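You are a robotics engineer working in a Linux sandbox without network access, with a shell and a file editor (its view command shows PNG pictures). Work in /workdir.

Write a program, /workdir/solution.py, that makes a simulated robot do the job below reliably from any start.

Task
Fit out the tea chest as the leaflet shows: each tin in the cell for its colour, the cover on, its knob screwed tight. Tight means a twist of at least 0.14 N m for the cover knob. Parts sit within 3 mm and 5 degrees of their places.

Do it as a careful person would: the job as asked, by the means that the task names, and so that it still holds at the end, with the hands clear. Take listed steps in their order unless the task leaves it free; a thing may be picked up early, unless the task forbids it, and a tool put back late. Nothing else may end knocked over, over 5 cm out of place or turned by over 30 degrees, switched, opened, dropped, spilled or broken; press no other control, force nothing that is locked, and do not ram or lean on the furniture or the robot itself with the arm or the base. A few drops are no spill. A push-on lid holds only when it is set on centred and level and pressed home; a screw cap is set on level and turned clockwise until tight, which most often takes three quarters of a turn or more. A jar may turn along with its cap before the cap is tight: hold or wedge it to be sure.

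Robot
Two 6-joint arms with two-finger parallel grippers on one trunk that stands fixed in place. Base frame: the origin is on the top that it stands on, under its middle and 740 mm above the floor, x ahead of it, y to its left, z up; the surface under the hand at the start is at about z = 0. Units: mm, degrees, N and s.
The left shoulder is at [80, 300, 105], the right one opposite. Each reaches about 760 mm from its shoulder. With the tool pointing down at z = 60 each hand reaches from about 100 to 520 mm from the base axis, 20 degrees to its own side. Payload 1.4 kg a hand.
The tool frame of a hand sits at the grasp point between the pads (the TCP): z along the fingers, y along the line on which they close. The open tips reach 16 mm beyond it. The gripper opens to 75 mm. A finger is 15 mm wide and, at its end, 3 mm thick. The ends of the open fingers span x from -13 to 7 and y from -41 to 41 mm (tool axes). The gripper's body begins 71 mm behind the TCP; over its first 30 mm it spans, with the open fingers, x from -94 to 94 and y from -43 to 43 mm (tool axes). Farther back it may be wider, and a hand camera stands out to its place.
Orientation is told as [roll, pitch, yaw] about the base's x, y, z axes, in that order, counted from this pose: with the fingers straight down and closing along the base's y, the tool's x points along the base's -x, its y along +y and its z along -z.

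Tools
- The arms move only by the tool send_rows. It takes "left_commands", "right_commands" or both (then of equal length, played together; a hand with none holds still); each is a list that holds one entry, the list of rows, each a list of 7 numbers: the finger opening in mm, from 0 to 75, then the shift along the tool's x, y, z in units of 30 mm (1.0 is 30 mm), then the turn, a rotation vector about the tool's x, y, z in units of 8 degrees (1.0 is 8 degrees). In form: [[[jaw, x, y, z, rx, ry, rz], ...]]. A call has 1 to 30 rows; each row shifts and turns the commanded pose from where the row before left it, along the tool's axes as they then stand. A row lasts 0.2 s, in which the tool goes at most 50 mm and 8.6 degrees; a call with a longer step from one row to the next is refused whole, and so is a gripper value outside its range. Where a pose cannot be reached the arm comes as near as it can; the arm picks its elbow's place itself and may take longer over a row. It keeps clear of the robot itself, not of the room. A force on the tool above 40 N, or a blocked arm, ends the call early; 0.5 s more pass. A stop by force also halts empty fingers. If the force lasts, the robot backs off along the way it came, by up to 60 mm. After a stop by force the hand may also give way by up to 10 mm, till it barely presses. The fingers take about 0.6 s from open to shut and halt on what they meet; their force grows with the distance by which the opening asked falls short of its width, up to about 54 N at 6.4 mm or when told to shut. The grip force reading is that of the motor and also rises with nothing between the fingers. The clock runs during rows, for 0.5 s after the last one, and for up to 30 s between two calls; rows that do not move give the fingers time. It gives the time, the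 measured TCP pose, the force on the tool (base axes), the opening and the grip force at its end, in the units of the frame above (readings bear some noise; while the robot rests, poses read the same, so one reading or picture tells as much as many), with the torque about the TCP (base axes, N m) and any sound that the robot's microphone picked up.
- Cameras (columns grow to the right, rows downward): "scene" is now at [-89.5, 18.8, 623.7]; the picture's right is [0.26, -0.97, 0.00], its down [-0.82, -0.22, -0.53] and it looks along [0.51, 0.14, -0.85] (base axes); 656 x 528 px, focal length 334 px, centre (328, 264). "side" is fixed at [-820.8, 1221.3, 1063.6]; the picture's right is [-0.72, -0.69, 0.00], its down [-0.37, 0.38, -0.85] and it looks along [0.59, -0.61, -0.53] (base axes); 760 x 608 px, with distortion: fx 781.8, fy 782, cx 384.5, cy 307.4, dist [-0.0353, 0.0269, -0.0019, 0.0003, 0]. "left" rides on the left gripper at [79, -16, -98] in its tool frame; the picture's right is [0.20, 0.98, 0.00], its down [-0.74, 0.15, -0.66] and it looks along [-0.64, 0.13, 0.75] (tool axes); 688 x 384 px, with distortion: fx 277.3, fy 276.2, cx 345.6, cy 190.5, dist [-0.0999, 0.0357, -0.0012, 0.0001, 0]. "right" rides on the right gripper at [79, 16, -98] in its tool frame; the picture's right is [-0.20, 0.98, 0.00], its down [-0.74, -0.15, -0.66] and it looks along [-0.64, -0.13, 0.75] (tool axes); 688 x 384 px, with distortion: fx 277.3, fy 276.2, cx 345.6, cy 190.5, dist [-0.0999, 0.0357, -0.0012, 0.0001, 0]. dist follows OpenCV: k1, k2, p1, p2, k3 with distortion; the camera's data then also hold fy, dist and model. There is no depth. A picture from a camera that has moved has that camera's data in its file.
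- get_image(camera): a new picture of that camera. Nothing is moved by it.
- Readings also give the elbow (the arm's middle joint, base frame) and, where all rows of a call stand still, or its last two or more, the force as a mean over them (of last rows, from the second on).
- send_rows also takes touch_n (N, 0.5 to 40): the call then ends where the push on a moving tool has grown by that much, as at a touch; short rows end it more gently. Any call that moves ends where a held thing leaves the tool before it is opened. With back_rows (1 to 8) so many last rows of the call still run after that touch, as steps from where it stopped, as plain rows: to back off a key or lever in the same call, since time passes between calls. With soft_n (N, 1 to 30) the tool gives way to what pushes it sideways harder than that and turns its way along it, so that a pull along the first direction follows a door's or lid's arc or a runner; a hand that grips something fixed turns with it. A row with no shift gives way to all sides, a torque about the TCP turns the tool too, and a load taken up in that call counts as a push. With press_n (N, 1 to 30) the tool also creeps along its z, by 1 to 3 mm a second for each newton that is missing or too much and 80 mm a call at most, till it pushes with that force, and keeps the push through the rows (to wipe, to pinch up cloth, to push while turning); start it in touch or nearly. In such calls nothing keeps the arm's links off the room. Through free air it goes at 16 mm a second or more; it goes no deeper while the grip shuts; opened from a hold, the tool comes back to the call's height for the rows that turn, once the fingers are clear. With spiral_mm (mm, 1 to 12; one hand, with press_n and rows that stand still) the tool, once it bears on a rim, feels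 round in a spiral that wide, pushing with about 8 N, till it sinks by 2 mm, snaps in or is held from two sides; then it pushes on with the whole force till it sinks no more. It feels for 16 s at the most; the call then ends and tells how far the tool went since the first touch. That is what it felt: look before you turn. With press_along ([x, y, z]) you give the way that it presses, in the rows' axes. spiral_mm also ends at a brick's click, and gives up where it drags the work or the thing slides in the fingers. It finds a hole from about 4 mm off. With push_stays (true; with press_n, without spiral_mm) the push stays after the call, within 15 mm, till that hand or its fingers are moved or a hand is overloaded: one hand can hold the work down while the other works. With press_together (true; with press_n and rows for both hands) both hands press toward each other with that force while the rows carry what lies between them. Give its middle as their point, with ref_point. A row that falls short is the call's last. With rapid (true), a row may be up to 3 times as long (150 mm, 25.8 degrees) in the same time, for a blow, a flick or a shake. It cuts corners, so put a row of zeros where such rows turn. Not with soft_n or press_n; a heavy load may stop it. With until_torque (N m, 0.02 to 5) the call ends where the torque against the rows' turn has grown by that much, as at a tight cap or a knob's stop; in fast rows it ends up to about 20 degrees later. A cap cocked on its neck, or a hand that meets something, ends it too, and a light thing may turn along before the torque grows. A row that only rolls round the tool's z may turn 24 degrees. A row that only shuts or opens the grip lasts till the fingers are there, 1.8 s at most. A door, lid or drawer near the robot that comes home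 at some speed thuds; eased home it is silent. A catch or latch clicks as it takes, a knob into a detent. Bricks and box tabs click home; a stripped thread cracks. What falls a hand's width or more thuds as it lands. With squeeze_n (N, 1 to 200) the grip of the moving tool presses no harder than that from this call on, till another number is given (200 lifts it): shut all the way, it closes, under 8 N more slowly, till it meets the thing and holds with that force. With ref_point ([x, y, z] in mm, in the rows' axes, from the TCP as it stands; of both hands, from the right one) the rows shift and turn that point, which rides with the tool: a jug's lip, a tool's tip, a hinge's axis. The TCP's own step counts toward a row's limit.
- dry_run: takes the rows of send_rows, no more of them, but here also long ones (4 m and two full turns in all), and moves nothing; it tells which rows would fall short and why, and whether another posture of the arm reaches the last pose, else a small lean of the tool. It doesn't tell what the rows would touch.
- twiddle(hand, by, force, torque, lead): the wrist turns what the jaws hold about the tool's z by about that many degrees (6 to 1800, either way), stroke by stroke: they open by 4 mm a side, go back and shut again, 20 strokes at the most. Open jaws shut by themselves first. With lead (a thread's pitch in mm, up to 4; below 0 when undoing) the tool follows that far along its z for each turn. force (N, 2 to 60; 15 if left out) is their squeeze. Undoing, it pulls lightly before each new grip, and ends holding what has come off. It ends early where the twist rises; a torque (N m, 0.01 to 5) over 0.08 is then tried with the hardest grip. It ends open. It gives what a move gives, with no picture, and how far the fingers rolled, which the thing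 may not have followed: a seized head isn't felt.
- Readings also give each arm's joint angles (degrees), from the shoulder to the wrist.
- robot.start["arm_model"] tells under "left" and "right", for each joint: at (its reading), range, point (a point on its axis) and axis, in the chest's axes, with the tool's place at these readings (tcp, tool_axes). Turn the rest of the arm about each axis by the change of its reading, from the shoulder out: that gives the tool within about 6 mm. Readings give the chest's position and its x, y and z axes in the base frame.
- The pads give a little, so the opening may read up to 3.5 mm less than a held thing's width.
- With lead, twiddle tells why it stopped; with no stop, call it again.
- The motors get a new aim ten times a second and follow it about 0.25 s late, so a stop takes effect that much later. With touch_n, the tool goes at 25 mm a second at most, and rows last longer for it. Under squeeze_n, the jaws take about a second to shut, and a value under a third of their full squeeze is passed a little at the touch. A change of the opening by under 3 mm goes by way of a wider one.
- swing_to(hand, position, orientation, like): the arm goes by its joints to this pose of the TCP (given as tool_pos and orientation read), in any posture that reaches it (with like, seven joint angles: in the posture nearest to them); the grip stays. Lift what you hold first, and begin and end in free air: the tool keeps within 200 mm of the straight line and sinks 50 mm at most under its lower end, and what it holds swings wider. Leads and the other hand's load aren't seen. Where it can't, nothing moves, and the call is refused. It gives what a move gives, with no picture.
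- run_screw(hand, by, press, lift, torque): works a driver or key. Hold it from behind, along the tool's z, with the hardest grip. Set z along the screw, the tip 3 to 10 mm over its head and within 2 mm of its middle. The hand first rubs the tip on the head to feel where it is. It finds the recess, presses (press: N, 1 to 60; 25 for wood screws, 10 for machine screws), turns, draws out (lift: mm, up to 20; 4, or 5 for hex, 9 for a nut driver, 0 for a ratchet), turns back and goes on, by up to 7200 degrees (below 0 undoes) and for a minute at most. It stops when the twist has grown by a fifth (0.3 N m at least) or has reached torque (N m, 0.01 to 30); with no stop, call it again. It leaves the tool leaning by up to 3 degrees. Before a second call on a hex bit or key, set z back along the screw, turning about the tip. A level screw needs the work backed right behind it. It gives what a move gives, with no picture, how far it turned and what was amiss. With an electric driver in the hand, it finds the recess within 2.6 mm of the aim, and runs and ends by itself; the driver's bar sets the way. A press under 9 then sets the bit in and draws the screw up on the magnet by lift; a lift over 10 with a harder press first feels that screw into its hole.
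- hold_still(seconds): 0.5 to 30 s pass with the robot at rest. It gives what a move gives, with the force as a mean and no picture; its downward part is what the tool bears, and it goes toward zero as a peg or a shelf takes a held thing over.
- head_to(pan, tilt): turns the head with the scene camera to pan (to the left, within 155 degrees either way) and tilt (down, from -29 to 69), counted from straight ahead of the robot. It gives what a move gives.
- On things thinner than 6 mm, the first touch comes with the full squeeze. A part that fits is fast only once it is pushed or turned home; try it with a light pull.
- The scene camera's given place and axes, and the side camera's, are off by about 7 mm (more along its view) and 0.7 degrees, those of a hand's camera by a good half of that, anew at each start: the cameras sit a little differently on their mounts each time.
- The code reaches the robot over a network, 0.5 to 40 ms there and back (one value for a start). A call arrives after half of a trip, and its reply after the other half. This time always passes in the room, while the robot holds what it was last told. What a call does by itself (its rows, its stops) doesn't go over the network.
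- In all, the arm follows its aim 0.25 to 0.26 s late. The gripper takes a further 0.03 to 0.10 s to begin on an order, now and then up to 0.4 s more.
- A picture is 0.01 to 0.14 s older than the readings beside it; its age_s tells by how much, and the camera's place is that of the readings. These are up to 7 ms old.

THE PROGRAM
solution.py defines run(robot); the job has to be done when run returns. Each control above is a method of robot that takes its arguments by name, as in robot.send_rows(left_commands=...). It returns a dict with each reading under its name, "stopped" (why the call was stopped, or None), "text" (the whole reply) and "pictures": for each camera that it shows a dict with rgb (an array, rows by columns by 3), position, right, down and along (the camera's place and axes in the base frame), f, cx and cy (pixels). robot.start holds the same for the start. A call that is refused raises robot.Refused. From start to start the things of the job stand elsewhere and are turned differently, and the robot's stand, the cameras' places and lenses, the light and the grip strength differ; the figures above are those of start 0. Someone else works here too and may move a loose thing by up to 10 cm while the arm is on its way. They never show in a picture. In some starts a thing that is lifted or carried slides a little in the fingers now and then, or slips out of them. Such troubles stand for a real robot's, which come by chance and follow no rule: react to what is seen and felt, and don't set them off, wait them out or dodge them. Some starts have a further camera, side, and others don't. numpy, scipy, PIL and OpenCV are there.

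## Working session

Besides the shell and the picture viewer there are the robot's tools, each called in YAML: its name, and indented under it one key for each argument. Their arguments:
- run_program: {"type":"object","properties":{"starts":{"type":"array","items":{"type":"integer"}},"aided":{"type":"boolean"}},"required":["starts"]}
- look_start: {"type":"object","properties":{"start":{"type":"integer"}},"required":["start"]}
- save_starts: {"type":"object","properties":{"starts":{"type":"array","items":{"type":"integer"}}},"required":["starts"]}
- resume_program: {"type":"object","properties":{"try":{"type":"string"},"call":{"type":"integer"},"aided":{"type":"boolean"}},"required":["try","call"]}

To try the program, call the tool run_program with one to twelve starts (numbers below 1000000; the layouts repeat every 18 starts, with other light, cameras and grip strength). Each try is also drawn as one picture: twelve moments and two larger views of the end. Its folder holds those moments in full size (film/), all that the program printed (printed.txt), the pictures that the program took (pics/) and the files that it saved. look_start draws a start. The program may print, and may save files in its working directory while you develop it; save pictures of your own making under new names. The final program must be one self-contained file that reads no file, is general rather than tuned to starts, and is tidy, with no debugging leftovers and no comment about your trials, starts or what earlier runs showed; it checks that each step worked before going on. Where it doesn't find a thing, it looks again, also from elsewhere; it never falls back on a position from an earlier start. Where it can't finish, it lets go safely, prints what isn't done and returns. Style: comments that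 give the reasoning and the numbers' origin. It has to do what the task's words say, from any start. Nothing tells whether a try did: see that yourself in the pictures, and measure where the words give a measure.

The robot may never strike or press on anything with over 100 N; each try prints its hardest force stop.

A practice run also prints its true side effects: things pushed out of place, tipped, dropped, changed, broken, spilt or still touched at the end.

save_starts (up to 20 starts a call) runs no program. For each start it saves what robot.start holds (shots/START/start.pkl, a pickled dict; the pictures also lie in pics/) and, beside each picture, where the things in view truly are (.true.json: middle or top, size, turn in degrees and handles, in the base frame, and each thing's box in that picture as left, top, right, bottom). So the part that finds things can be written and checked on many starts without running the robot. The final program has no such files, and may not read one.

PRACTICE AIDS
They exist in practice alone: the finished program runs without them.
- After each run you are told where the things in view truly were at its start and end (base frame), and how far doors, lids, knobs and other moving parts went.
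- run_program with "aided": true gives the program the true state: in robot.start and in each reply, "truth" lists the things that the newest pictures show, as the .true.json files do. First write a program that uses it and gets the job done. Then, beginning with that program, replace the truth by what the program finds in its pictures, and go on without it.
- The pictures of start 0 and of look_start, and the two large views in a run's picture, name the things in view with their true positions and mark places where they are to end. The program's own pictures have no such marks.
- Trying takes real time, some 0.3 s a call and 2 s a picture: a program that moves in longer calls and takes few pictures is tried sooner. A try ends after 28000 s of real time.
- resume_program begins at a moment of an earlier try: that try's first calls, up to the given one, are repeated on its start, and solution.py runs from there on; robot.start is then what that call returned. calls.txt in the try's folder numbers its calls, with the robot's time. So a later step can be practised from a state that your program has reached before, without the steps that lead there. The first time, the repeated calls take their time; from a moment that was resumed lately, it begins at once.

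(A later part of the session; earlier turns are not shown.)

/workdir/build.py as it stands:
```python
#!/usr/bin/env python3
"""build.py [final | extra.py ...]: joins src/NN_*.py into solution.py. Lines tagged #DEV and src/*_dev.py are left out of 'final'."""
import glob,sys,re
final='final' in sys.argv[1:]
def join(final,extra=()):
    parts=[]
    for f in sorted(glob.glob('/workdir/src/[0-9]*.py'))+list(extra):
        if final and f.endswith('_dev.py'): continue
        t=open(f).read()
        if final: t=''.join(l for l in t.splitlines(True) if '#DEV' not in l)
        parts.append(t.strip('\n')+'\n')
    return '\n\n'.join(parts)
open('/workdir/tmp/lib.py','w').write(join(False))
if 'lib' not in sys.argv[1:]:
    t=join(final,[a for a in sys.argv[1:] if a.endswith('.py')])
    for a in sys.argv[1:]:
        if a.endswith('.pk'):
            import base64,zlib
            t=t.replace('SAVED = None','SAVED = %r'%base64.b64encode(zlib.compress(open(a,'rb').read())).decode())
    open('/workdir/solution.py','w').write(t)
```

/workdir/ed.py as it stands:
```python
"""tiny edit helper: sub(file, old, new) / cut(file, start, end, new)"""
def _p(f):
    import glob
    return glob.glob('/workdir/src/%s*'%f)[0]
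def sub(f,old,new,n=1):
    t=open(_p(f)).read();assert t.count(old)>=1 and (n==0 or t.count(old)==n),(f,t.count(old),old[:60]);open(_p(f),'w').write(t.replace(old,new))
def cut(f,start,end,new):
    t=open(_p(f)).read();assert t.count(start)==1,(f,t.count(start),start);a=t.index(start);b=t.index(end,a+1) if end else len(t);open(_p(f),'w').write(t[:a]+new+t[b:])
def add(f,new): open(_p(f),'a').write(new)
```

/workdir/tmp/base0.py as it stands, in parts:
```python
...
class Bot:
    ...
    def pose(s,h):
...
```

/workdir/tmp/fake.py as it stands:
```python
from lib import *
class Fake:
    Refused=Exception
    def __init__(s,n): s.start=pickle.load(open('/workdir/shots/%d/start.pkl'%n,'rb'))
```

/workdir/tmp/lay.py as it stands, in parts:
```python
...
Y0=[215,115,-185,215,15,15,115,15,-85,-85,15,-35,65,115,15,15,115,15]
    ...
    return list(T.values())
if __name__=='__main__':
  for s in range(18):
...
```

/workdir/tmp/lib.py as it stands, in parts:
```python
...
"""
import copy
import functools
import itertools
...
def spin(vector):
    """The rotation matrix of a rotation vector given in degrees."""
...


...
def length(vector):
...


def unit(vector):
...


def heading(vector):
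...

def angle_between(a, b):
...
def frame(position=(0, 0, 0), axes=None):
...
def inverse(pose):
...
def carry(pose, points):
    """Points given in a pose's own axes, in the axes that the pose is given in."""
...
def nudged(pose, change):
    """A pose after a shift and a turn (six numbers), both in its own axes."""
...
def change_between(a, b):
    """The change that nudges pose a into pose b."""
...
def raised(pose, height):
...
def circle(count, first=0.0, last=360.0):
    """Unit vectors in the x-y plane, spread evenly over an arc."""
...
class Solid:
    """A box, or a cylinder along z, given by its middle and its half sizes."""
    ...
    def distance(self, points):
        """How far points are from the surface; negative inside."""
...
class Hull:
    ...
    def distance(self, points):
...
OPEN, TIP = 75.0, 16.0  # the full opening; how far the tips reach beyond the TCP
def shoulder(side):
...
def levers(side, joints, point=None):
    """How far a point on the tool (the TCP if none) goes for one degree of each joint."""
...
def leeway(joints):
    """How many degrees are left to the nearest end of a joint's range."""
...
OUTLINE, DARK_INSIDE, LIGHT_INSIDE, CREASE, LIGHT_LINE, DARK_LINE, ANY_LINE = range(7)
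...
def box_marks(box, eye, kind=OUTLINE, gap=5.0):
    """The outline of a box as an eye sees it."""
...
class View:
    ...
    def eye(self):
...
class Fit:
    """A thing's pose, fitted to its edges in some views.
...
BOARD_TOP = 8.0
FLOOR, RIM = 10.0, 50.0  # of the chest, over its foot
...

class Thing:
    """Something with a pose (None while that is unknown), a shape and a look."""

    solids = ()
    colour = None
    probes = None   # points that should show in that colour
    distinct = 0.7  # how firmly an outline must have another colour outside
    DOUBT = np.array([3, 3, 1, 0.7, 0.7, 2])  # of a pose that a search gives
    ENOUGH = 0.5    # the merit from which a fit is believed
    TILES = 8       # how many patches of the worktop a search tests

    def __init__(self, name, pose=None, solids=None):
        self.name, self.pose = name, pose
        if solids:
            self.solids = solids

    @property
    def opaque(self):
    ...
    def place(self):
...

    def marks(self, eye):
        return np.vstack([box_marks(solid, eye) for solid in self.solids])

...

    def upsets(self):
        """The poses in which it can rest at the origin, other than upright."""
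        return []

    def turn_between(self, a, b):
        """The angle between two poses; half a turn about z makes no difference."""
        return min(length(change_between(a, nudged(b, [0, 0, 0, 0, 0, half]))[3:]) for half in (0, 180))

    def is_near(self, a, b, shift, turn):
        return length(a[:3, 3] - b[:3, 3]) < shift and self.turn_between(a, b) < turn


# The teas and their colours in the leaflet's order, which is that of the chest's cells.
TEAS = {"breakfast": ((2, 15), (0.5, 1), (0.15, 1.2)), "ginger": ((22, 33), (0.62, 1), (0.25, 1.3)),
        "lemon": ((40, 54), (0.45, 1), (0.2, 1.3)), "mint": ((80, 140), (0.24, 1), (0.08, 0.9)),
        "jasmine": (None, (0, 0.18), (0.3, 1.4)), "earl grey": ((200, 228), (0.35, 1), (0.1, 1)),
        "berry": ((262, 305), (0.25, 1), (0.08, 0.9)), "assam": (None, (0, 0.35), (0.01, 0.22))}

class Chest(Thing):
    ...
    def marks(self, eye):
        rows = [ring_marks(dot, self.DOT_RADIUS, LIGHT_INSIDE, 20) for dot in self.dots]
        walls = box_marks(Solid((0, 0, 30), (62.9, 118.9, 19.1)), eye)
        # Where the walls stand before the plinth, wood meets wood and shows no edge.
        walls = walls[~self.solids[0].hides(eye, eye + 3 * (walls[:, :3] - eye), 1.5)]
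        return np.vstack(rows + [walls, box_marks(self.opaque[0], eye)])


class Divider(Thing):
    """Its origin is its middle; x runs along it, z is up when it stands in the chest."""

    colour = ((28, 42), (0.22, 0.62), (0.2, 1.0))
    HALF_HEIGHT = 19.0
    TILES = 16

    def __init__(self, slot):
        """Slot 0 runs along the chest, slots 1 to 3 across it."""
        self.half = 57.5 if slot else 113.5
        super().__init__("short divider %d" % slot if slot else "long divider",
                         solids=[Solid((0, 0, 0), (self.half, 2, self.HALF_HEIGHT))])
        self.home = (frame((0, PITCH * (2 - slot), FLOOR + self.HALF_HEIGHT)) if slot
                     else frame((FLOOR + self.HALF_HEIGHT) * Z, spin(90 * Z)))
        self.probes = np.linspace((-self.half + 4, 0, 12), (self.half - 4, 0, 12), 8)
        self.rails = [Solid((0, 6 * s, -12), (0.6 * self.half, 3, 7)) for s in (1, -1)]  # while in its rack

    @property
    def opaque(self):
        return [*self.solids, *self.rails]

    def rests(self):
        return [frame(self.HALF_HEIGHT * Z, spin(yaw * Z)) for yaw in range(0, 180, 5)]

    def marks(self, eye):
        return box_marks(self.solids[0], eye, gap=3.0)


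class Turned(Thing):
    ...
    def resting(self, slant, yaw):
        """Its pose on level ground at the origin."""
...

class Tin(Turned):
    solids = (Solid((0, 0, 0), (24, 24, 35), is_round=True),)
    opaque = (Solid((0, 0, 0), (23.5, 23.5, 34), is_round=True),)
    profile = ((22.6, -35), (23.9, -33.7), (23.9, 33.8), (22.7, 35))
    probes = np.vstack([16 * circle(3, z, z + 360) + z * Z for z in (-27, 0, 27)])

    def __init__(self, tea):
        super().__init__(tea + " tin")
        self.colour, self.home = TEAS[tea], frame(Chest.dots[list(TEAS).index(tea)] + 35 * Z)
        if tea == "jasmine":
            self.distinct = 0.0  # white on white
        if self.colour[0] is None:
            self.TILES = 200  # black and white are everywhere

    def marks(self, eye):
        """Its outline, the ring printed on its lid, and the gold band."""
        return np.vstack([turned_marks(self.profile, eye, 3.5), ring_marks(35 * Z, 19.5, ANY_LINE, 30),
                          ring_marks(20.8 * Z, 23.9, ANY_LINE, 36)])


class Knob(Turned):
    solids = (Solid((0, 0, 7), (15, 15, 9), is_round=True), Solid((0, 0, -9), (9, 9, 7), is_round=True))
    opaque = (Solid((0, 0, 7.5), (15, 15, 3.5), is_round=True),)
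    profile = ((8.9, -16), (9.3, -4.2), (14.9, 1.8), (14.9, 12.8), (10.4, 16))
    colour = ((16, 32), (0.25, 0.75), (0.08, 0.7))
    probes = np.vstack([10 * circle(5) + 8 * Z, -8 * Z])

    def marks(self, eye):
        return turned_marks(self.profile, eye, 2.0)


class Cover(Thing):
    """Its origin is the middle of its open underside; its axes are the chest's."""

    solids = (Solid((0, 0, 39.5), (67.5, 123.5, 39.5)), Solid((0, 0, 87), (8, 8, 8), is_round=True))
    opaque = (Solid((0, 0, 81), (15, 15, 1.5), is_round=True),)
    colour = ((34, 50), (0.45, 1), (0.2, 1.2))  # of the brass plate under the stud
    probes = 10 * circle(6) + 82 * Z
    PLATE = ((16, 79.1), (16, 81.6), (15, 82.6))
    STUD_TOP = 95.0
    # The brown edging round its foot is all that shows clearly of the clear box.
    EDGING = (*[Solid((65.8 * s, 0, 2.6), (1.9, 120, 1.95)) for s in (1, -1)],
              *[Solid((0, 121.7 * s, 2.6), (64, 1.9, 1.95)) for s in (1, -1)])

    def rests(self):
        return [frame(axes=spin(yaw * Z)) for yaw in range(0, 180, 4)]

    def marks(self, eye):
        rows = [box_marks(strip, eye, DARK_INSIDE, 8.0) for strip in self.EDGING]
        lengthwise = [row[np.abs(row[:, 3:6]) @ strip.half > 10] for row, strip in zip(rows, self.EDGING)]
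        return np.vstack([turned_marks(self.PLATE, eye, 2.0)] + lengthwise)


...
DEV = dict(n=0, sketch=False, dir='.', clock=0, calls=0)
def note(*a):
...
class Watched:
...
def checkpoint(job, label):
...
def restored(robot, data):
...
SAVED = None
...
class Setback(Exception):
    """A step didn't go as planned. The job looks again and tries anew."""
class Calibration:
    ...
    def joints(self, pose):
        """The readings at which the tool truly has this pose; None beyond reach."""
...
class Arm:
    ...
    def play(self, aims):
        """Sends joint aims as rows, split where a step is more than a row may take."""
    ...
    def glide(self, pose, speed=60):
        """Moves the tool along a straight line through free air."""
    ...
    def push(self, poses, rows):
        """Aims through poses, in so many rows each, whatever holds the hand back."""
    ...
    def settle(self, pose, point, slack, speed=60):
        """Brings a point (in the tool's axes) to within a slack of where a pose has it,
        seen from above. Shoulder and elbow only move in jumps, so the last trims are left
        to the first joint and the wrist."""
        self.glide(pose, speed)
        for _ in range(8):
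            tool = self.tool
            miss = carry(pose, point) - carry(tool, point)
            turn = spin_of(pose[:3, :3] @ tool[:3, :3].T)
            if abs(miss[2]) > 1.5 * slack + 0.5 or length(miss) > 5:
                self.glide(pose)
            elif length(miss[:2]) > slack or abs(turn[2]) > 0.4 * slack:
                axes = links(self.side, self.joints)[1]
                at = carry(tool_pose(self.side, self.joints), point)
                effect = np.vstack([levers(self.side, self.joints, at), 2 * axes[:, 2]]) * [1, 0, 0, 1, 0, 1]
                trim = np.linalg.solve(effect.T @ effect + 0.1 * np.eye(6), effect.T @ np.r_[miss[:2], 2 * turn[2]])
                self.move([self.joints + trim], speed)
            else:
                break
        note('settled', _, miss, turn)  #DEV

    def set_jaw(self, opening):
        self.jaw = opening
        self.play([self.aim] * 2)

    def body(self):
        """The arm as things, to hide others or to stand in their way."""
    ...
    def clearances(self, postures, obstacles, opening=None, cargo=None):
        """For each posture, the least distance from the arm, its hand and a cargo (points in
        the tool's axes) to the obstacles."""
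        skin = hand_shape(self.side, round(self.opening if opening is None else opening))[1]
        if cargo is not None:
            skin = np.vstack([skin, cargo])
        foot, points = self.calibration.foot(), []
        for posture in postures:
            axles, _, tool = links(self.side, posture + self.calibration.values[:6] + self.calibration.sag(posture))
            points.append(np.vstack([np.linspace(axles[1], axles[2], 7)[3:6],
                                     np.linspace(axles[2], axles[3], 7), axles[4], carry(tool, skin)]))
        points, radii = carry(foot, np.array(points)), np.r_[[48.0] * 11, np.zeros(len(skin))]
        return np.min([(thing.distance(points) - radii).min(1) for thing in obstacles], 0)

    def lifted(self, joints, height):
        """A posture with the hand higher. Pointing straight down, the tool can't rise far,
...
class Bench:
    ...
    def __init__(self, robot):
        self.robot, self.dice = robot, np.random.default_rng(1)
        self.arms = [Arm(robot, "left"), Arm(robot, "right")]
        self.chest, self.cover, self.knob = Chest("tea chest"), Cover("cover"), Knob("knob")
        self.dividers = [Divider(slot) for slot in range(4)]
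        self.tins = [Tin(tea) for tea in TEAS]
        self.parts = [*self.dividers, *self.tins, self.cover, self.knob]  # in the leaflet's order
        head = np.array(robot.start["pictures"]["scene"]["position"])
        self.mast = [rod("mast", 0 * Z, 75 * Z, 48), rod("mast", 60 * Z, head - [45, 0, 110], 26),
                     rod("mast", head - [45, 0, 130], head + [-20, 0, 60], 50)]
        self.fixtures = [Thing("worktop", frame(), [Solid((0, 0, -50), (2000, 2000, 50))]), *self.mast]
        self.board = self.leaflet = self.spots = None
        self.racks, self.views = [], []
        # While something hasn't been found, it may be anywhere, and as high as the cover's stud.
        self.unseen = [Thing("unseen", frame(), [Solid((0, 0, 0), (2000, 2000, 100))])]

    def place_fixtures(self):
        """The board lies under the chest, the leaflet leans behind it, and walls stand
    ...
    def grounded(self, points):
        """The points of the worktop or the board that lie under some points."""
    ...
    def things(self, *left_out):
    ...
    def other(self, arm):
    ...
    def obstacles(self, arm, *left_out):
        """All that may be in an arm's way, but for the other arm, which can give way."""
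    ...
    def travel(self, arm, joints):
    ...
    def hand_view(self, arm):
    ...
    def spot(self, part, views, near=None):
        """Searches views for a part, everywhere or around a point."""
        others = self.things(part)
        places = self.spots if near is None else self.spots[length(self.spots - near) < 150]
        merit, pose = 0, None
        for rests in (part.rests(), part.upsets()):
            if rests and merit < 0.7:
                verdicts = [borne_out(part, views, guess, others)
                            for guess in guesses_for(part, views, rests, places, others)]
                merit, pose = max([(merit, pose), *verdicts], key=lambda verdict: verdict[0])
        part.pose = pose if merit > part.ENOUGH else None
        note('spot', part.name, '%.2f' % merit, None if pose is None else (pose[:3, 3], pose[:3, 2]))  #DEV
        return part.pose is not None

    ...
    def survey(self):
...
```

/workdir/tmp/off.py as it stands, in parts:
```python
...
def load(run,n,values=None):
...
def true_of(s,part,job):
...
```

View /workdir/tmp/s.jpg

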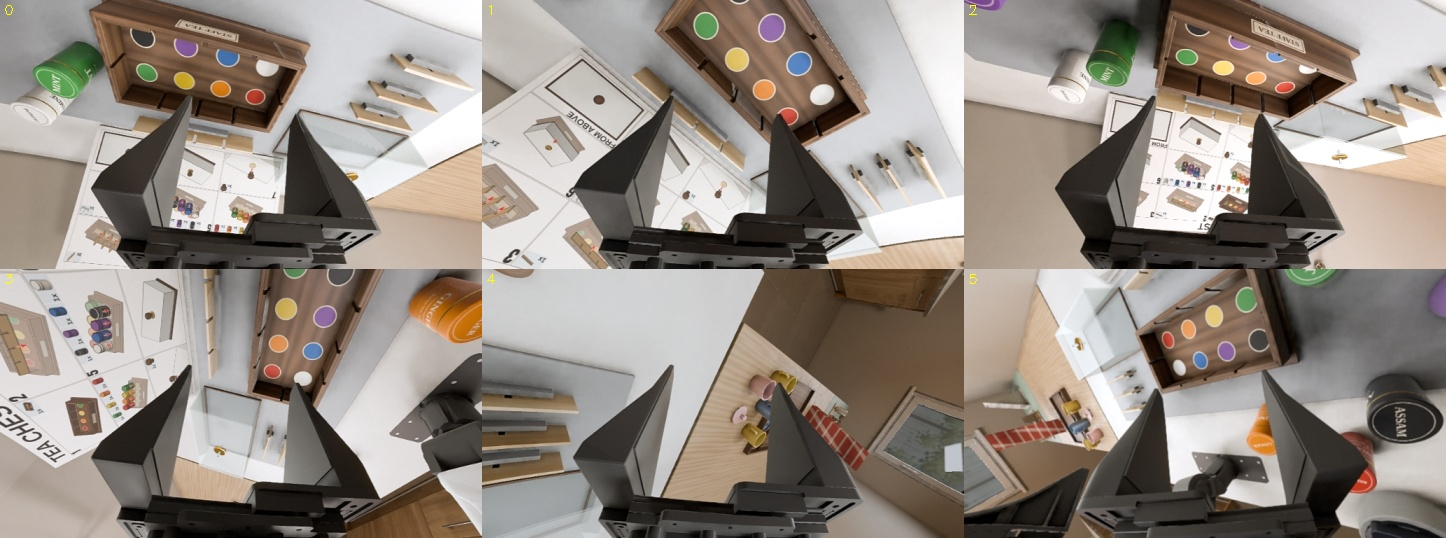

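```bash
cd /workdir && python3 - <<'E'
from ed import *
sub('40',"((28, 42), (0.22, 0.62), (0.2, 1.0))","((28, 42), (0.18, 0.62), (0.2, 1.0))")
sub('40',"    TILES = 16\n","""    TILES = 50
    WIDTH, WIDE, LOOSE = 4.0, 28.0, 16.0
    ABOVE = 52.0
""")
sub('40',"spin(yaw * Z)) for yaw in range(0, 180, 5)]\n","""spin(yaw * Z)) for yaw in range(80, 101, 5)]

    def holds(self):
        # Between the notches, the tips 15 mm under the top edge and so 9 mm over the rails.
        return [hold((x, 0, 4), (0, 0, TIP), tilt) for x in (34, 88) if x < self.half
                for tilt in range(-10, 41, 5)]
""")
sub('60',"if rests and merit < 0.7:","if rests and merit < part.SURE:")
sub('40',"    ENOUGH = 0.5    # the merit from which a fit is believed\n","    ENOUGH = 0.45   # the merit from which a fit is believed\n    SURE = 0.62     # and from which no other way of resting is tried\n    HELD_DOUBT = np.array([2.5, 0.4, 2.5, 0.3, 2.5, 0.2])  # of its pose between the pads\n")
sub('40','''class Thing:
''','''def hold(point, pad, tilt, yaw=0):
    """The tool's pose in a part's axes: a point of the pads lies on a point of the part, and
    the hand comes from above, leaning toward its camera's side by the tilt."""
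    return frame(point, spin(yaw * Z) @ spin(tilt * Y) @ spin(180 * X)) @ frame(-np.array(pad))


class Thing:
''')
sub('40','''    def turn_between(self, a, b):
        """The angle between two poses; half a turn about z makes no difference."""
        return min(length(change_between(a, nudged(b, [0, 0, 0, 0, 0, half]))[3:]) for half in (0, 180))
''','''    def twins(self, pose):
        """The poses in which it would fill the same room."""
        return [pose, nudged(pose, [0, 0, 0, 0, 0, 180])]

    def twin_like(self, pose, model):
        return min(self.twins(pose), key=lambda twin: length(change_between(model, twin)[3:]))

    def turn_between(self, a, b):
        return length(change_between(a, self.twin_like(b, a))[3:])
''')
cut('40','    def upsets(self):\n        return [self.resting','class Tin','''    def upsets(self):
        return [self.resting(90, yaw) for yaw in range(0, 360, 24)]

    def twins(self, pose):
        level = self.twin_like(pose, frame(axes=spin(heading(pose[:3, 2]) * Z)))
        return [nudged(level, [0, 0, 0, 0, 0, yaw]) for yaw in range(0, 360, 10)]

    def twin_like(self, pose, model):
        axis = pose[:3, 2]
        x = unit(np.cross(model[:3, 1], axis) + 1e-6)
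        return frame(pose[:3, 3], np.array([x, np.cross(axis, x), axis]).T)

    def turn_between(self, a, b):
        return angle_between(a[:3, 2], b[:3, 2])


''')
sub('40','''    def __init__(self, tea):''','''    WIDTH, WIDE, LOOSE = 48.0, 70.0, 55.0
    ABOVE = 50.0

    def __init__(self, tea):''')
sub('40',"(-27, 0, 27)])\n\n","(-27, 0, 27)])\n")
sub('40','''    def marks(self, eye):
        """Its outline, the ring''','''    def holds(self):
        # The tips reach 18 mm down the tin, which stands 30 mm proud of the chest's rim.
        return [hold((33 - abs(tilt) / 6) * Z, -2 * X, tilt) for tilt in range(-55, 60, 5)]

    def marks(self, eye):
        """Its outline, the ring''')
sub('40','''-8 * Z])

    def marks''','''-8 * Z])
    SURE = 1.0
    WIDTH, WIDE, LOOSE = 30.0, 56.0, 44.0
    ABOVE = 24.0
    home = frame((FLOOR + 82.6 + 16) * Z)

    def upsets(self):
        return super().upsets() + [self.resting(180, 0)]

    def holds(self):
        return [hold(7 * Z, 8 * Z, tilt) for tilt in range(-40, 41, 5)]

    def marks''')
sub('40','''    STUD_TOP = 95.0
''','''    STUD_TOP = 95.0
    WIDTH, WIDE, LOOSE = 6.0, 30.0, 24.0
    ABOVE = 82.0
    HELD_DOUBT = np.array([1.5, 1.5, 1.5, 2, 2, 2])
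    home = frame(FLOOR * Z)
''')
sub('40','''range(0, 180, 4)]
''','''range(0, 180, 4)]

    def holds(self):
        # By the stud, the tips just over the plate.
        return [hold(88.5 * Z, (2, 0, 12), tilt, yaw) for tilt in range(0, 41, 5) for yaw in range(0, 180, 10)]
''')
sub('40','''        return np.vstack(rows + [walls, box_marks(self.opaque[0], eye)])
''','''        rows += [box_marks(divider, eye, LIGHT_INSIDE) for divider in self.solids[5:]]
        return np.vstack(rows + [walls, box_marks(self.opaque[0], eye)])

    def take_in(self, divider):
        solid = Solid(divider.home[:3, 3], np.abs(divider.home[:3, :3]) @ divider.solids[0].half)
        self.solids, self.opaque = (*self.solids, solid), (*self.opaque, solid)
''')
sub('50','''        """For each posture, the least distance from the arm, its hand and a cargo (points in
        the tool's axes) to the obstacles."""''','''        """For each posture, the least distance from the arm, its hand and a cargo (points in
        the tool's axes) to the obstacles."""
        return self.gaps(postures, obstacles, opening, cargo).min(0)

    def gaps(self, postures, obstacles, opening=None, cargo=None):''')
sub('50',"return np.min([(thing.distance(points) - radii).min(1) for thing in obstacles], 0)","return np.array([(thing.distance(points) - radii).min(1) for thing in obstacles])")
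E
cat > src/70_handling.py <<'E'
# ---------------------------------------------------------------- picking and putting

# One carry: a hold (see there) is taken on the part at its start and let go at its goal.
Move = collections.namedtuple("Move", "cost arm hold start goal")


class Handling(Bench):
    """Chooses holds, takes parts up and sets them down."""

    HOVER = 38.0  # over a hold: the tips are then about 20 mm over the part

    # ------------------------------------------------------------ planning

    def options(self, part, pose, opening, rise):
        """For each arm and hold that works on a part at a pose, and also a rise above it:
        how awkward that is, and on which twin of the pose it is least so."""
        holds, options = part.holds(), {}
        for arm in self.arms:
            trials = []
            for (number, grasp), twin in itertools.product(enumerate(holds), part.twins(pose)):
                tool = twin @ grasp
                if tool[2, 2] < -0.45 and abs(tool[2, 1]) < 0.3:  # from above, the pads about upright
                    low = arm.calibration.joints(tool)
                    if leeway(low) > 3:
                        room = min(leeway(low), leeway(arm.calibration.joints(raised(tool, rise))))
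                        if room > 3:
                            trials.append((low, 30 / room - 3 * tool[2, 2] + 3, number, twin))
            if trials:
                near = [thing for thing in self.obstacles(arm, part) if thing.distance(pose[:3, 3]) < 300]
                gaps = arm.gaps([trial[0] for trial in trials], near, opening)
                for (_, cost, number, twin), gap in zip(trials, gaps.T):
                    cost += (6 * np.exp(-gap / 3) + 2 * np.exp(-gap / 12)).sum()
                    if gap.min() > 0.5 and cost < options.get((arm, number), [np.inf])[0]:
                        options[arm, number] = cost, twin
        return options

    def best_move(self, part, taking, leaving):
        holds = part.holds()
        return min((Move(taking[key][0] + leaving[key][0], key[0], holds[key[1]], taking[key][1], leaving[key][1])
                    for key in taking if key in leaving),
                   key=lambda move: move.cost, default=Move(np.inf, *[None] * 4))

    def free_spots(self, part, count):
        """Level places with much room around them, far apart and in easy reach."""
        spots = self.spots[::7]
        level = np.ptp(self.grounded(spots[:, None] + 50 * circle(8))[..., 2], axis=1) == 0
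        reach = np.array([length((spots - shoulder(arm.side))[:, :2]) for arm in self.arms])
        around = self.things(part) + self.mast + self.fixtures[-2:] + [arm.body()[1] for arm in self.arms]
        room = np.min([thing.distance(spots + 20 * Z) for thing in around], 0)
        worth = np.minimum(room, 110) - np.abs(reach - 400).min(0) / 6 - 1000 * ~(level & (room > 50))
        chosen = [spots[(worth - np.maximum(reach.max(0) - 430, 0) / 2).argmax()]]  # for both arms
        while len(chosen) < count:
            worth = worth - 100 * np.exp(-length(spots - chosen[-1]) / 120)
            chosen.append(spots[worth.argmax()])
        return chosen

    def plan(self, part):
        """The first move of the easiest way home, and whether it ends there. Where no hold
        serves at both ends, the part is set down on the way, once or twice."""
        taking = self.options(part, part.pose, part.WIDE, self.HOVER)
        home = self.options(part, self.chest.pose @ part.home, part.LOOSE, part.ABOVE)
        best = self.best_move(part, taking, home)
        note('plan', part.name, len(taking), len(home), '%.1f' % best.cost)  #DEV
        if best.cost < 22 or not isinstance(part, Turned):
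            total, is_home = best.cost, True
        else:
            total, is_home, stops = best.cost, True, [(home, 0)]
            spots = self.free_spots(part, 4)
            for rests in (part.rests(), part.upsets()[::2]):
                onward = []
                for spot, rest in itertools.product(spots, rests):
                    stop = self.options(part, frame(spot) @ rest, part.WIDE, self.HOVER)
                    rest_cost = 5 + min(self.best_move(part, stop, later).cost + more for later, more in stops)
                    move = self.best_move(part, taking, stop)
                    onward.append((stop, rest_cost))
                    if move.cost + rest_cost < total:
                        best, total, is_home = move, move.cost + rest_cost, False
                stops = onward
                if total < 45:
                    break
        if total == np.inf:
            raise Setback("no hold brings the %s to its place" % part.name)
        note('  ->', best.arm.name, 'home' if is_home else (best.goal[:3, 3], best.goal[:3, 2]), '%.1f' % total, 'tilt %.0f' % angle_between(best.hold[:3, 2], -Z), best.hold[:3, 3], best.arm.calibration.joints(best.start @ best.hold).round(), best.arm.calibration.joints(best.goal @ best.hold).round())  #DEV
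        return best, is_home

    # ------------------------------------------------------------ measuring on the way

    def refit(self, part, view, scale=1.0):
        """Corrects a part's pose from a close view. False if it isn't about there."""
        fit = Fit(part, [view], part.pose, part.DOUBT * scale, self.things(part))
        note('refit', part.name, change_between(part.pose, fit.pose), fit.count, 'merit %.2f share %.2f exposed %.2f' % (fit.merit, fit.share, fit.exposed))  #DEV
        if fit.merit > part.ENOUGH:
            part.pose = fit.pose
        return fit.merit > part.ENOUGH

    def refit_chest(self, view):
        """The chest stands loose, and what is left of the arm's error differs from place to
        place, so it is measured again wherever something goes in."""
        chest = self.chest
        level = frame([*chest.place[:2], BOARD_TOP], spin(heading(chest.pose[:3, 0]) * Z))
        fit = Fit(chest, [view], level, [3, 3, 1.5, 0.35, 0.35, 1], self.things(chest))
        note('chest', change_between(level, fit.pose), fit.count, '%.2f' % fit.share, np.sqrt(np.diag(fit.spread)))  #DEV
        if fit.count < 30 or fit.share < 0.45:
            return False
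        for part in self.done:
            if part.pose is not None:
                part.pose = fit.pose @ inverse(chest.pose) @ part.pose
        chest.pose = fit.pose
        return True

    def refit_load(self, arm, view):
        part = arm.load
        fit = Fit(part, [view], part.pose, part.HELD_DOUBT, self.things(part))
        note('load', part.name, change_between(part.pose, fit.pose), fit.count, '%.2f' % fit.share, np.sqrt(np.diag(fit.spread)), 'w', arm.opening)  #DEV
        if fit.share > 0.45:
            part.pose, arm.grip = fit.pose, inverse(arm.tool) @ fit.pose
        return fit.share > 0.45

    # ------------------------------------------------------------ taking and leaving

    def take(self, part, move):
        """Takes a part up. False if it turns out to be elsewhere, which calls for a new plan."""
        arm, part.pose = move.arm, move.start
        arm.jaw = OPEN
        self.travel(arm, arm.lifted(arm.reach(raised(part.pose @ move.hold, self.HOVER)), 15))
        for height in (self.HOVER, self.HOVER - 12):
            arm.glide(raised(part.pose @ move.hold, height))
            if not self.refit(part, self.hand_view(arm)):
                raise Setback("the %s isn't where it was" % part.name)
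        arm.jaw, tool = part.WIDE, part.pose @ move.hold
        arm.settle(raised(tool, self.HOVER - 15), TIP * Z, 2.0)
        arm.glide(tool, 40)
        miss = change_between(tool, arm.tool)
        note('at hold', miss)  #DEV
        if length(miss[:3]) > 6:
            raise Setback("the fingers don't get round the %s" % part.name)
        if length(miss[[0, 2]]) > 1.5:
            arm.settle(tool, TIP * Z, 1.0)
        before = arm.tool
        arm.set_jaw(0)
        # Closing centres the part between the pads, and leaves it as it was along them.
        along = change_between(before, tool) * [1, 0, 1, 0, 1, 0]
        arm.load, arm.grip = part, nudged(np.eye(4), along) @ inverse(move.hold)
        note('gripped', arm.opening, change_between(before, arm.tool))  #DEV
        if part in self.dividers and part.rails:
            self.racks.append(Thing("rack", part.pose, part.rails))
            part.rails = []
        arm.glide(raised(arm.tool, self.HOVER - 8), 50)

    def let_go(self, arm, opening, rise):
        """Takes the strain off the arm, so that it doesn't spring, opens and draws off."""
        arm.relax()
        arm.load = arm.grip = None
        arm.set_jaw(opening)
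        arm.glide(raised(arm.tool, rise), 50)

    def set_down(self, arm, goal):
        part = arm.load
        self.refit_load(arm, self.hand_view(arm))
        tool = goal @ inverse(arm.grip)
        self.travel(arm, arm.reach(raised(tool, self.HOVER - 8)))
        arm.glide(raised(tool, 6))
        arm.push([raised(tool, -7)], 4)
        self.let_go(arm, part.WIDE, self.HOVER)
E
cat > src/80_job.py <<'E'
# ---------------------------------------------------------------- the job


class Job(Handling):
    """The leaflet's steps."""

    def home_of(self, part, model):
        return part.twin_like(self.chest.pose @ part.home, model)

    def measure(self, arm):
        view = self.hand_view(arm)
        if not self.refit_load(arm, view):
            raise Setback("the %s doesn't sit in the fingers as it did" % arm.load.name)
        if not self.refit_chest(view):
            raise Setback("the chest isn't where it was")

    def insert_divider(self, arm, home):
        """The grooves leave 0.6 mm a side, less than the arm can be aimed. So one end is
        dipped inside the chest and rubbed along the wall until it snaps into its groove;
        then the other end is swung about it until that drops in too."""
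        divider = arm.load
        span, corner = 2 * divider.half, np.array([divider.half, 0, -divider.HALF_HEIGHT])

        def aim(along, aside, height, far_aside, far_height):
            """The tool's pose that puts the two lower corners so far from their places."""
            turn = spin(np.degrees([0, far_height - height, aside - far_aside]) / span)
            return home @ frame(corner + [along, aside, height], turn) @ frame(-corner) @ inverse(arm.grip)

        def state():
            corners = np.array([corner, corner * [-1, 1, 1]])
            near, far = carry(inverse(home) @ divider.pose, corners) - corners
            note('   state', np.r_[near, far[1:]].round(1), 'F', (arm.force @ home[:3, :3]).round(1))  #DEV
            return np.r_[near, far[1:]]

        self.travel(arm, arm.reach(aim(-14, 0, 58, 0, 82)))
        arm.glide(aim(-14, 0, 48, 0, 70))
        self.measure(arm)
        home = self.home_of(divider, home)
        arm.settle(aim(-12, 0, 44, 0, 66), carry(arm.grip, corner), 2.0)
        state()
        arm.settle(aim(-10, 0, 31, 0, 54), carry(arm.grip, corner), 1.0)
        state()
        arm.push([aim(4, 0, 31, 0, 54)], 4)
        state()
        for width in (4, 7, 10):
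            ends = []
            for side in (width, -width, width):
                arm.push([aim(5, side, 31, side, 54)], 4)
                ends.append(state()[1])
            if abs(ends[2] - ends[1]) < 3 and state()[0] > -3:
                break
        else:
            raise Setback("the %s doesn't find its groove" % divider.name)
        groove = np.mean(ends[1:])
        for width in (4, 8, 12):
            arm.push([aim(5, groove, 31, groove, 44)], 3)
            state()
            for side, far in ((0, 34), (width, 30), (-width, 28), (width, 26), (0, 24)):
                arm.push([aim(5, groove, 31, groove + side, far)], 4)
                state()
            if state()[4] < 33.5:
                break
        else:
            raise Setback("the far end of the %s doesn't find its groove" % divider.name)
        far = state()[3]
        for height in (20, 10, 0, -8):
            arm.push([aim(0, groove, height, far, height)], 3)
            state()
        for depth in (-8, -14, -20):
            if state()[[2, 4]].max() < 3:
                break
            arm.push([aim(a, groove + b, depth, far + b, depth - 8) for a, b in ((6, 0), (0, 6), (-6, 0), (0, -6), (0, 0))], 2)
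        if state()[[2, 4]].max() > 4:
            raise Setback("the %s doesn't go all the way down" % divider.name)
        self.let_go(arm, divider.LOOSE, 40)
        self.chest.take_in(divider)
        divider.pose = None

    def lower_tin(self, arm, home):
        tin = arm.load
        others = [other.place for other in self.done if other in self.tins]
        away = sum((unit(home[:3, 3] - place) for place in others if length(home[:3, 3] - place) < 70), np.zeros(3))
        self.travel(arm, arm.reach(frame(12 * away + (tin.ABOVE + 4) * Z) @ home @ inverse(arm.grip)))
        arm.glide(raised(home @ inverse(arm.grip), tin.ABOVE))
        self.measure(arm)
        tool = self.home_of(tin, home) @ inverse(arm.grip)
        foot = carry(arm.grip, -35 * Z)
        for _ in range(4):
            arm.settle(raised(tool, 44), foot, 0.9)
            arm.push([raised(tool, 26)], 4)
            miss = carry(arm.tool, foot) - carry(tool, foot)
            note('   tin', miss)  #DEV
            if miss[2] < 32:
                break
            arm.glide(raised(tool, 48))
        else:
            raise Setback("the %s doesn't go into its cell" % tin.name)
        arm.push([raised(tool, -5)], 5)
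        note('   tin', carry(arm.tool, foot) - carry(tool, foot))  #DEV
        self.let_go(arm, tin.LOOSE, 32)

    def fit(self, part):
        while True:
            move, is_home = self.plan(part)
            self.take(part, move)
            if is_home:
                break
            self.set_down(move.arm, move.goal)
        checkpoint(self, 'held ' + part.name)  #DEV
        step = {Divider: self.insert_divider, Tin: self.lower_tin}[type(part)]
        step(move.arm, move.goal)
        self.done.append(part)
        checkpoint(self, part.name)  #DEV
E
python3 - <<'E'
from ed import *
sub('00',"import copy\n","import collections\nimport copy\n")
sub('60',"        self.racks, self.views = [], []\n","        self.racks, self.views, self.done = [], [], []\n")
sub('50','''    def set_jaw(self''','''    def relax(self):
        self.wanted, self.sense = self.joints, np.zeros(6)
        self.play([(self.aim + self.joints) / 2, self.joints])

    def set_jaw(self''')
E
cat > tmp/p1.py <<'E'
from off import *
from lay import Y0
import sys
def setup(s):
    job=Job(Fake(s));job.chest.pose=frame([338,Y0[s],8]);job.place_fixtures();job.unseen=[]
    for p in job.parts:
        if p in job.dividers:
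            k=job.dividers.index(p);p.pose=frame([[478,338,293,248][k],Y0[s]+300*(k>0),27],spin(90*Z));continue
        T=true_of(s,p,job)
        c,t,y=T[0]
        p.pose=frame(c,spin((y+90)*Z)) if p is job.cover else frame(c,spin((y+FLIP)*Z)@spin((t if t>45 else 0)*Y))
    return job
FLIP=0
if __name__=='__main__':
  for s in map(int,sys.argv[1:]):
    job=setup(s);row=[];t0=time.time();note('START',s)
    for p in job.parts:
        try:
            m,h=job.plan(p);row.append('%s%d:%.0f%s'%(m.arm.name[0],angle_between(m.hold[:3,2],-Z)+.5,m.cost,'' if h else '>%d,%d,t%d'%(*m.goal[:2,3],angle_between(m.goal[:3,2],Z))))
        except Setback as e: row.append('FAIL')
        if p in job.dividers: job.racks.append(Thing('rack',p.pose,p.rails));job.chest.take_in(p);p.pose=None
        else: p.pose=job.chest.pose@p.home
    print(s,Y0[s],' '.join(row),'%.0fs'%(time.time()-t0),flush=True)
E
./build.py lib; cd tmp; rm -f log.txt; export OMP_NUM_THREADS=1;time (python3 p1.py 0 1 2 3 4 5 6 7 8 > a.txt & python3 p1.py 9 10 11 12 13 14 15 16 17 > b.txt; wait); cat a.txt b.txt
```

```text
0 215 l10:17 l10:19 l10:17 l10:16 l35:15 r55:16 l25:16 r45:16 l30:16 l45:25 l10:22 l5:21 l40:15 l40:15 24s
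1 115 r40:15 l10:19 l10:17 l15:17 r50:15 r55:15 r45:15 r50:16 FAIL r40:23 r40:24 r40:23 l40:15 r40:15 31s
2 -185 r40:16 r15:20 r15:17 r15:16 r30:15 r25:17 r45:18>160,-687,t0 r35:17 r45:16 r50:17>160,-687,t0 r20:23 r20:23 r40:15 l40:15 27s
3 215 l10:17 l15:17 l15:17 l15:16 l50:15 l25:17 r55:16 r50:15 l25:16 l25:24 r40:23 l0:23 l40:15 l40:17 28s
4 15 r20:18 l10:19 l10:18 l15:18 r50:15 r45:16 r45:16 r35:17 l45:16 r40:23 r40:23 r40:23 l40:14 l40:15 28s
5 15 l40:14 l10:17 l10:18 l15:18 l35:15 r45:16 l30:16 r50:16 r45:18 r40:24 l40:26 r40:23 l40:14 FAIL 26s
6 115 l40:14 l10:17 l10:17 l10:17 r50:16 l45:16 l25:16 r45:16 l40:16 r40:24 r40:23 r40:23 l40:15 l40:15 24s
7 15 r20:18 l10:19 l10:18 l15:18 r50:15 r35:16 r50:16 r45:15 r50:16 l25:23 r40:24 r15:26 l40:14 r40:15 31s
8 -85 l40:14 l15:17 l20:19 r20:18 l55:15 r45:15 r45:16 r45:17 l45:16 FAIL r20:23 r15:25 l40:15 r40:15 30s
9 -85 l40:14 l20:19 l20:19 r25:18 r25:15 l45:16 r50:16 r45:16 r40:16 r20:23 r20:23 r15:24 l40:15 l40:15 31s
10 15 r30:16 l10:19 l10:18 l15:18 r50:15 r45:15 r30:16 r50:15 r50:16 r40:23 l25:23 r40:23 l40:14 r40:17 28s
11 -35 l40:14 l15:18 l15:18 l20:19 r30:15 r40:16 r40:16 l35:17 l45:18 r40:23 r20:23 r20:23 l40:14 r40:15 29s
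12 65 l15:18 l10:19 l10:17 l15:17 r45:15 r50:16 r45:15 r45:16 r50:16 r40:24 r40:23 r40:23 l40:15 r40:15 26s
13 115 l40:14 l15:17 l10:17 l10:17 l35:14 l25:16 r45:16 r45:16 l30:16 l5:21 r40:23 r40:23 l40:15 l40:15 25s
14 15 l40:14 l10:17 l10:18 l15:18 r50:15 l50:16 r45:15 r25:17 r50:16 r40:23 r20:23 l25:24 l40:14 r40:15 28s
15 15 r20:18 l10:19 l10:18 l15:18 l35:15 l45:15>28,593,t0 r45:16 r50:19 l40:16 r40:23 r40:23 r40:23 l40:14 r40:15 33s
16 115 l40:14 l20:18 l15:17 l15:17 r50:16 r50:16 r50:16 r50:16 r50:17 r40:24 l45:15>8,677,t0 r40:23 l40:14 r40:14 27s
17 15 l40:14 l15:18 l10:18 l15:18 l55:15 r45:16 r45:15 r45:16 l40:16 r40:23 r20:24 r40:23 l40:14 l40:15 32s
real	4m18.847s
user	8m18.213s
sys	0m5.146s
```

```bash
cd /workdir && python3 - <<'E'
from ed import *
sub('70',"30 / room - 3 * tool[2, 2] + 3","12 / room + 15 * (1 + tool[2, 2])")
sub('70',"(6 * np.exp(-gap / 3) + 2 * np.exp(-gap / 12)).sum()","(6 * np.exp(-gap / 3) + 1.5 * np.exp(-gap / 12)).sum()")
add('45','''

def drive(robot, steps):
    import traceback
    robot = Watched(robot)
    try:
        if SAVED:
            job = restored(robot, SAVED)
        else:
            job = DEV['job'] = Job(robot)
            job.survey()
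            checkpoint(job, 'cal')
        DEV['sketch'] = True
        steps(job)
    except Exception:
        note(traceback.format_exc()[-900:])
    note('END real %.0f cpu %.0f' % (time.time() - DEV['t0'], time.process_time()))
''')
E
cat > tmp/e1.py <<'E'
def run(robot):
    def steps(job):
        for p in job.parts[:12]:
            if p not in job.done:
                job.fit(p)
    drive(robot, steps)
E
./build.py tmp/e1.py
cat > lg <<'E'
#!/bin/bash
# lg run [from-pattern]
f=$(ls -d /workdir/runs/$1*|tail -1)/log.txt
sed -n "/${2:-.}/,\$p" $f | grep -vE "borne|fingers|sight " | sed 's/  */ /g; s/\[ /[/g; s/ \]/]/g; s/array//g; s/\. / /g' | cut -c1-${3:-200}
E
chmod +x lg
```

```text
(no output)
```

run_program:
  starts: [4]

```text
start 4: the program ran to its end; ended at 195 s after 124 calls; force stops 0; side effects: tc long is still touched; picture: runs/011_start4/film.png
truly, at the start (base frame, mm): long divider middle [478.0, 15.0, 27.0], turned -90.0 degrees; short divider middle [248.0, 315.0, 27.0], turned -90.0 degrees; short divider middle [293.0, 315.0, 27.0], turned -90.0 degrees; short divider middle [338.0, 315.0, 27.0], turned -90.0 degrees; breakfast tea tin middle [252.0, -454.0, 35.0], turned 116.0 degrees; ginger tea tin middle [248.0, -205.0, 43.0], turned -147.0 degrees; lemon tea tin middle [262.0, -359.0, 43.0], turned -37.0 degrees; mint tea tin middle [73.0, -116.0, 35.0], turned -175.0 degrees; jasmine tea tin middle [174.0, -160.0, 35.0], turned -28.0 degrees; earl grey tea tin middle [491.0, -151.0, 43.0], turned 75.0 degrees; berry tea tin middle [466.0, -349.0, 43.0], turned 16.0 degrees; assam tea tin middle [353.0, -267.0, 43.0], turned -106.0 degrees; chest cover middle [443.0, 307.0, 56.0], turned -90.0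 degrees; cover knob middle [159.0, -116.0, 16.0], turned 15.0 degrees; prep board middle [363.0, 15.0, 11.0], turned -90.0 degrees; tea chest middle [338.0, 15.0, 33.0], turned -90.0 degrees
truly, at the end (base frame, mm): long divider middle [337.0, 24.0, 79.0], turned -90.0 degrees; short divider middle [248.0, 315.0, 27.0], turned -90.0 degrees; short divider middle [293.0, 315.0, 27.0], turned -90.0 degrees; short divider middle [338.0, 315.0, 27.0], turned -90.0 degrees; breakfast tea tin middle [252.0, -454.0, 35.0], turned 116.0 degrees; ginger tea tin middle [248.0, -205.0, 43.0], turned -148.0 degrees; lemon tea tin middle [262.0, -359.0, 43.0], turned -37.0 degrees; mint tea tin middle [73.0, -116.0, 35.0], turned -175.0 degrees; jasmine tea tin middle [174.0, -160.0, 35.0], turned -28.0 degrees; earl grey tea tin middle [491.0, -151.0, 43.0], turned 75.0 degrees; berry tea tin middle [466.0, -349.0, 43.0], turned 16.0 degrees; assam tea tin middle [353.0, -267.0, 43.0], turned -106.0 degrees; chest cover middle [443.0, 307.0, 56.0], turned -90.0 degrees; cover knob middle [159.0, -116.0, 16.0], turned 15.0 degrees; tea chest middle [338.0, 15.0, 33.0], turned -90.0 degrees; prep board middle [363.0, 15.0, 11.0], turned -90.0 degrees
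```

```bash
cd /workdir && ./lg 011 spot
```

```text
[106 146] spot long divider 0.87 (([441.63, 11.09, 25.41]), ([-0.03, 0 , 1.]))
[106 146] spot short divider 1 0.78 (([259.87, 315.29, 26.08]), ([0., 0., 1.]))
[106 146] spot short divider 2 0.74 (([304.87, 311.33, 26.14]), ([-0., 0., 1.]))
[106 146] spot short divider 3 0.74 (([213.52, 306.31, 25.48]), ([-0 , 0.02, 1.]))
[106 146] spot breakfast tin 0.61 (([213.51, -457.75, 33.46]), ([0.01, 0.06, 1.]))
[106 146] spot ginger tin 0.79 (([211.63, -207.61, 41.67]), ([0., -0., 1.]))
[106 146] spot lemon tin 0.61 (([225.27, -361.44, 41.78]), ([0., -0., 1.]))
[106 146] spot mint tin 0.72 (([37.38, -117.22, 34.5]), ([-0., 0., 1.]))
[106 146] spot earl grey tin 0.69 (([454.82, -154.78, 42.92]), ([-0.01, -0 , 1.]))
[106 146] spot berry tin 0.71 (([429 , -351.64, 42.65]), ([-0., 0., 1.]))
[106 146] spot cover 0.79 (([409.25, 303.49, 8.15]), ([-0., -0., 1.]))
[106 146] spot jasmine tin 0.75 (([138.25, -162.27, 33.03]), ([0 , 0.01, 1.]))
[106 146] spot assam tin 0.67 (([316.05, -269.27, 42.28]), ([0 , -0.01, 1.]))
[106 146] spot knob 0.88 (([123.38, -117.59, 16.57]), ([0 , 0.01, 1.]))
[106 146] CHECKPOINT cal real 170 cpu 75
[106 146] plan long divider 13 39 3.6
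[106 146] -> right home 3.6 tilt 10 [90.78 0 19.76] [30 45 58 68 82 -55.] [41 19 97 56 82 -44.]
[110 180] refit long divider [-1.41 1.73 1.05 -1.46 0.33 0.43] 122 merit 0.95 share 0.95 exposed 1.00
[113 182] refit long divider [0.3 0.36 0.54 0.37 -0.31 -0.1] 171 merit 0.96 share 0.96 exposed 1.00
[114 184] settled 0 [0.66 0.63 2.89] [0.04 -0.34 0.11]
[115 185] at hold [0.97 -0.92 2.39 -0.17 0.28 0.04]
[116 186] settled 0 [-0.51 -0.42 1.87] [-0.18 -0.24 -0.1]
[117 187] gripped 3.0 [-0.39 0.37 -0 -0.01 0.02 0.04]
[118 189] CHECKPOINT held long divider real 194 cpu 75
[122 193] load long divider [-0.25 0.21 0.04 0.07 0.63 0.02] 23 0.77 [0.87 0.29 2.01 0.2 0.86 0.15] w 3.0
[122 193] chest [-0.44 1.18 -0.11 0.23 -0.06 0.12] 185 0.97 [0.06 0.1 0.09 0.07 0.13 0.04]
[123 194] settled 0 [0.16 1.45 0.45] [0.28 -0.2 -0.08]
[123 194] state [-10.5 -0.2 43.6 -0.4 64.4] F [-0 1 1.]
[124 195] Traceback (most recent call last):
 File "solution.py", line 1073, in drive
 steps(job)
 ~~~~~^^^^^
 File "solution.py", line 1911, in steps
 job.fit(p)
 ~~~~~~~^^^
 File "solution.py", line 1902, in fit
 step(move.arm, move.goal)
 ~~~~^^^^^^^^^^^^^^^^^^^^^
 File "solution.py", line 1832, in insert_divider
 arm.settle(aim(-10, 0, 31, 0, 54), carry(arm.grip, corner), 1.0)
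 ~~~~~~~~~~^^^^^^^^^^^^^^^^^^^^^^^^^^^^^^^^^^^^^^^^^^^^^^^^^^^^^^
 File "solution.py", line 1290, in settle
 trim = np.linalg.solve(effect.T @ effect + 0.1 * np.eye(6), effect.T @ np.r_[miss[:2], 2 * turn[2]])
 ~~~~~~~~~^~~~~~~~~~~~~~~~~~~~~~~~~~~~~~
ValueError: matmul: Input operand 1 has a mismatch in its core dimension 0, with gufunc signature (n?,k),(k,m?)->(n?,m?) (size 3 is different from 4)

[124 195] END real 201 cpu 76
```

```bash
cd /workdir && python3 - <<'E'
from ed import *
sub('50',"levers(self.side, self.joints, at), 2 *","levers(self.side, self.joints, at)[:2], 2 *")
E
./build.py tmp/e1.py runs/011_start4/ck_106_cal.pk; python3 tmp/sheet.py tmp/s.jpg 2 .6 runs/011_start4/f1*.jpg
```

```text
(no output)
```

resume_program:
  try: "011_start4"
  call: 106

```text
start 4: the program ran to its end; ended at 259 s after 91 calls; force stops 0; side effects: tc cover is still touched; picture: runs/012_start4/film.png
truly, at the start (base frame, mm): long divider middle [478.0, 15.0, 27.0], turned -90.0 degrees; short divider middle [248.0, 315.0, 27.0], turned -90.0 degrees; short divider middle [293.0, 315.0, 27.0], turned -90.0 degrees; short divider middle [338.0, 315.0, 27.0], turned -90.0 degrees; breakfast tea tin middle [252.0, -454.0, 35.0], turned 116.0 degrees; ginger tea tin middle [248.0, -205.0, 43.0], turned -147.0 degrees; lemon tea tin middle [262.0, -359.0, 43.0], turned -37.0 degrees; mint tea tin middle [73.0, -116.0, 35.0], turned -175.0 degrees; jasmine tea tin middle [174.0, -160.0, 35.0], turned -28.0 degrees; earl grey tea tin middle [491.0, -151.0, 43.0], turned 75.0 degrees; berry tea tin middle [466.0, -349.0, 43.0], turned 16.0 degrees; assam tea tin middle [353.0, -267.0, 43.0], turned -106.0 degrees; chest cover middle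 [443.0, 307.0, 56.0], turned -90.0 degrees; cover knob middle [159.0, -116.0, 16.0], turned 15.0 degrees; prep board middle [363.0, 15.0, 11.0], turned -90.0 degrees; tea chest middle [338.0, 15.0, 33.0], turned -90.0 degrees
truly, at the end (base frame, mm): long divider middle [338.0, 15.0, 37.0], turned -90.0 degrees; short divider middle [248.0, 315.0, 27.0], turned -90.0 degrees; short divider middle [338.0, 71.0, 37.0], turned 180.0 degrees; short divider middle [338.0, 315.0, 27.0], turned -90.0 degrees; breakfast tea tin middle [252.0, -454.0, 35.0], turned 116.0 degrees; ginger tea tin middle [248.0, -205.0, 43.0], turned -148.0 degrees; lemon tea tin middle [262.0, -359.0, 43.0], turned -37.0 degrees; mint tea tin middle [73.0, -116.0, 35.0], turned -175.0 degrees; jasmine tea tin middle [174.0, -160.0, 35.0], turned -28.0 degrees; earl grey tea tin middle [491.0, -151.0, 43.0], turned 75.0 degrees; berry tea tin middle [466.0, -349.0, 43.0], turned 16.0 degrees; assam tea tin middle [353.0, -267.0, 43.0], turned -106.0 degrees; chest cover middle [443.0, 308.0, 56.0], turned -90.0 degrees; cover knob middle [159.0, -116.0, 16.0], turned 15.0 degrees; tea chest middle [338.0, 15.0, 33.0], turned -90.0 degrees; prep board middle [363.0, 15.0, 11.0], turned -90.0 degrees
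```

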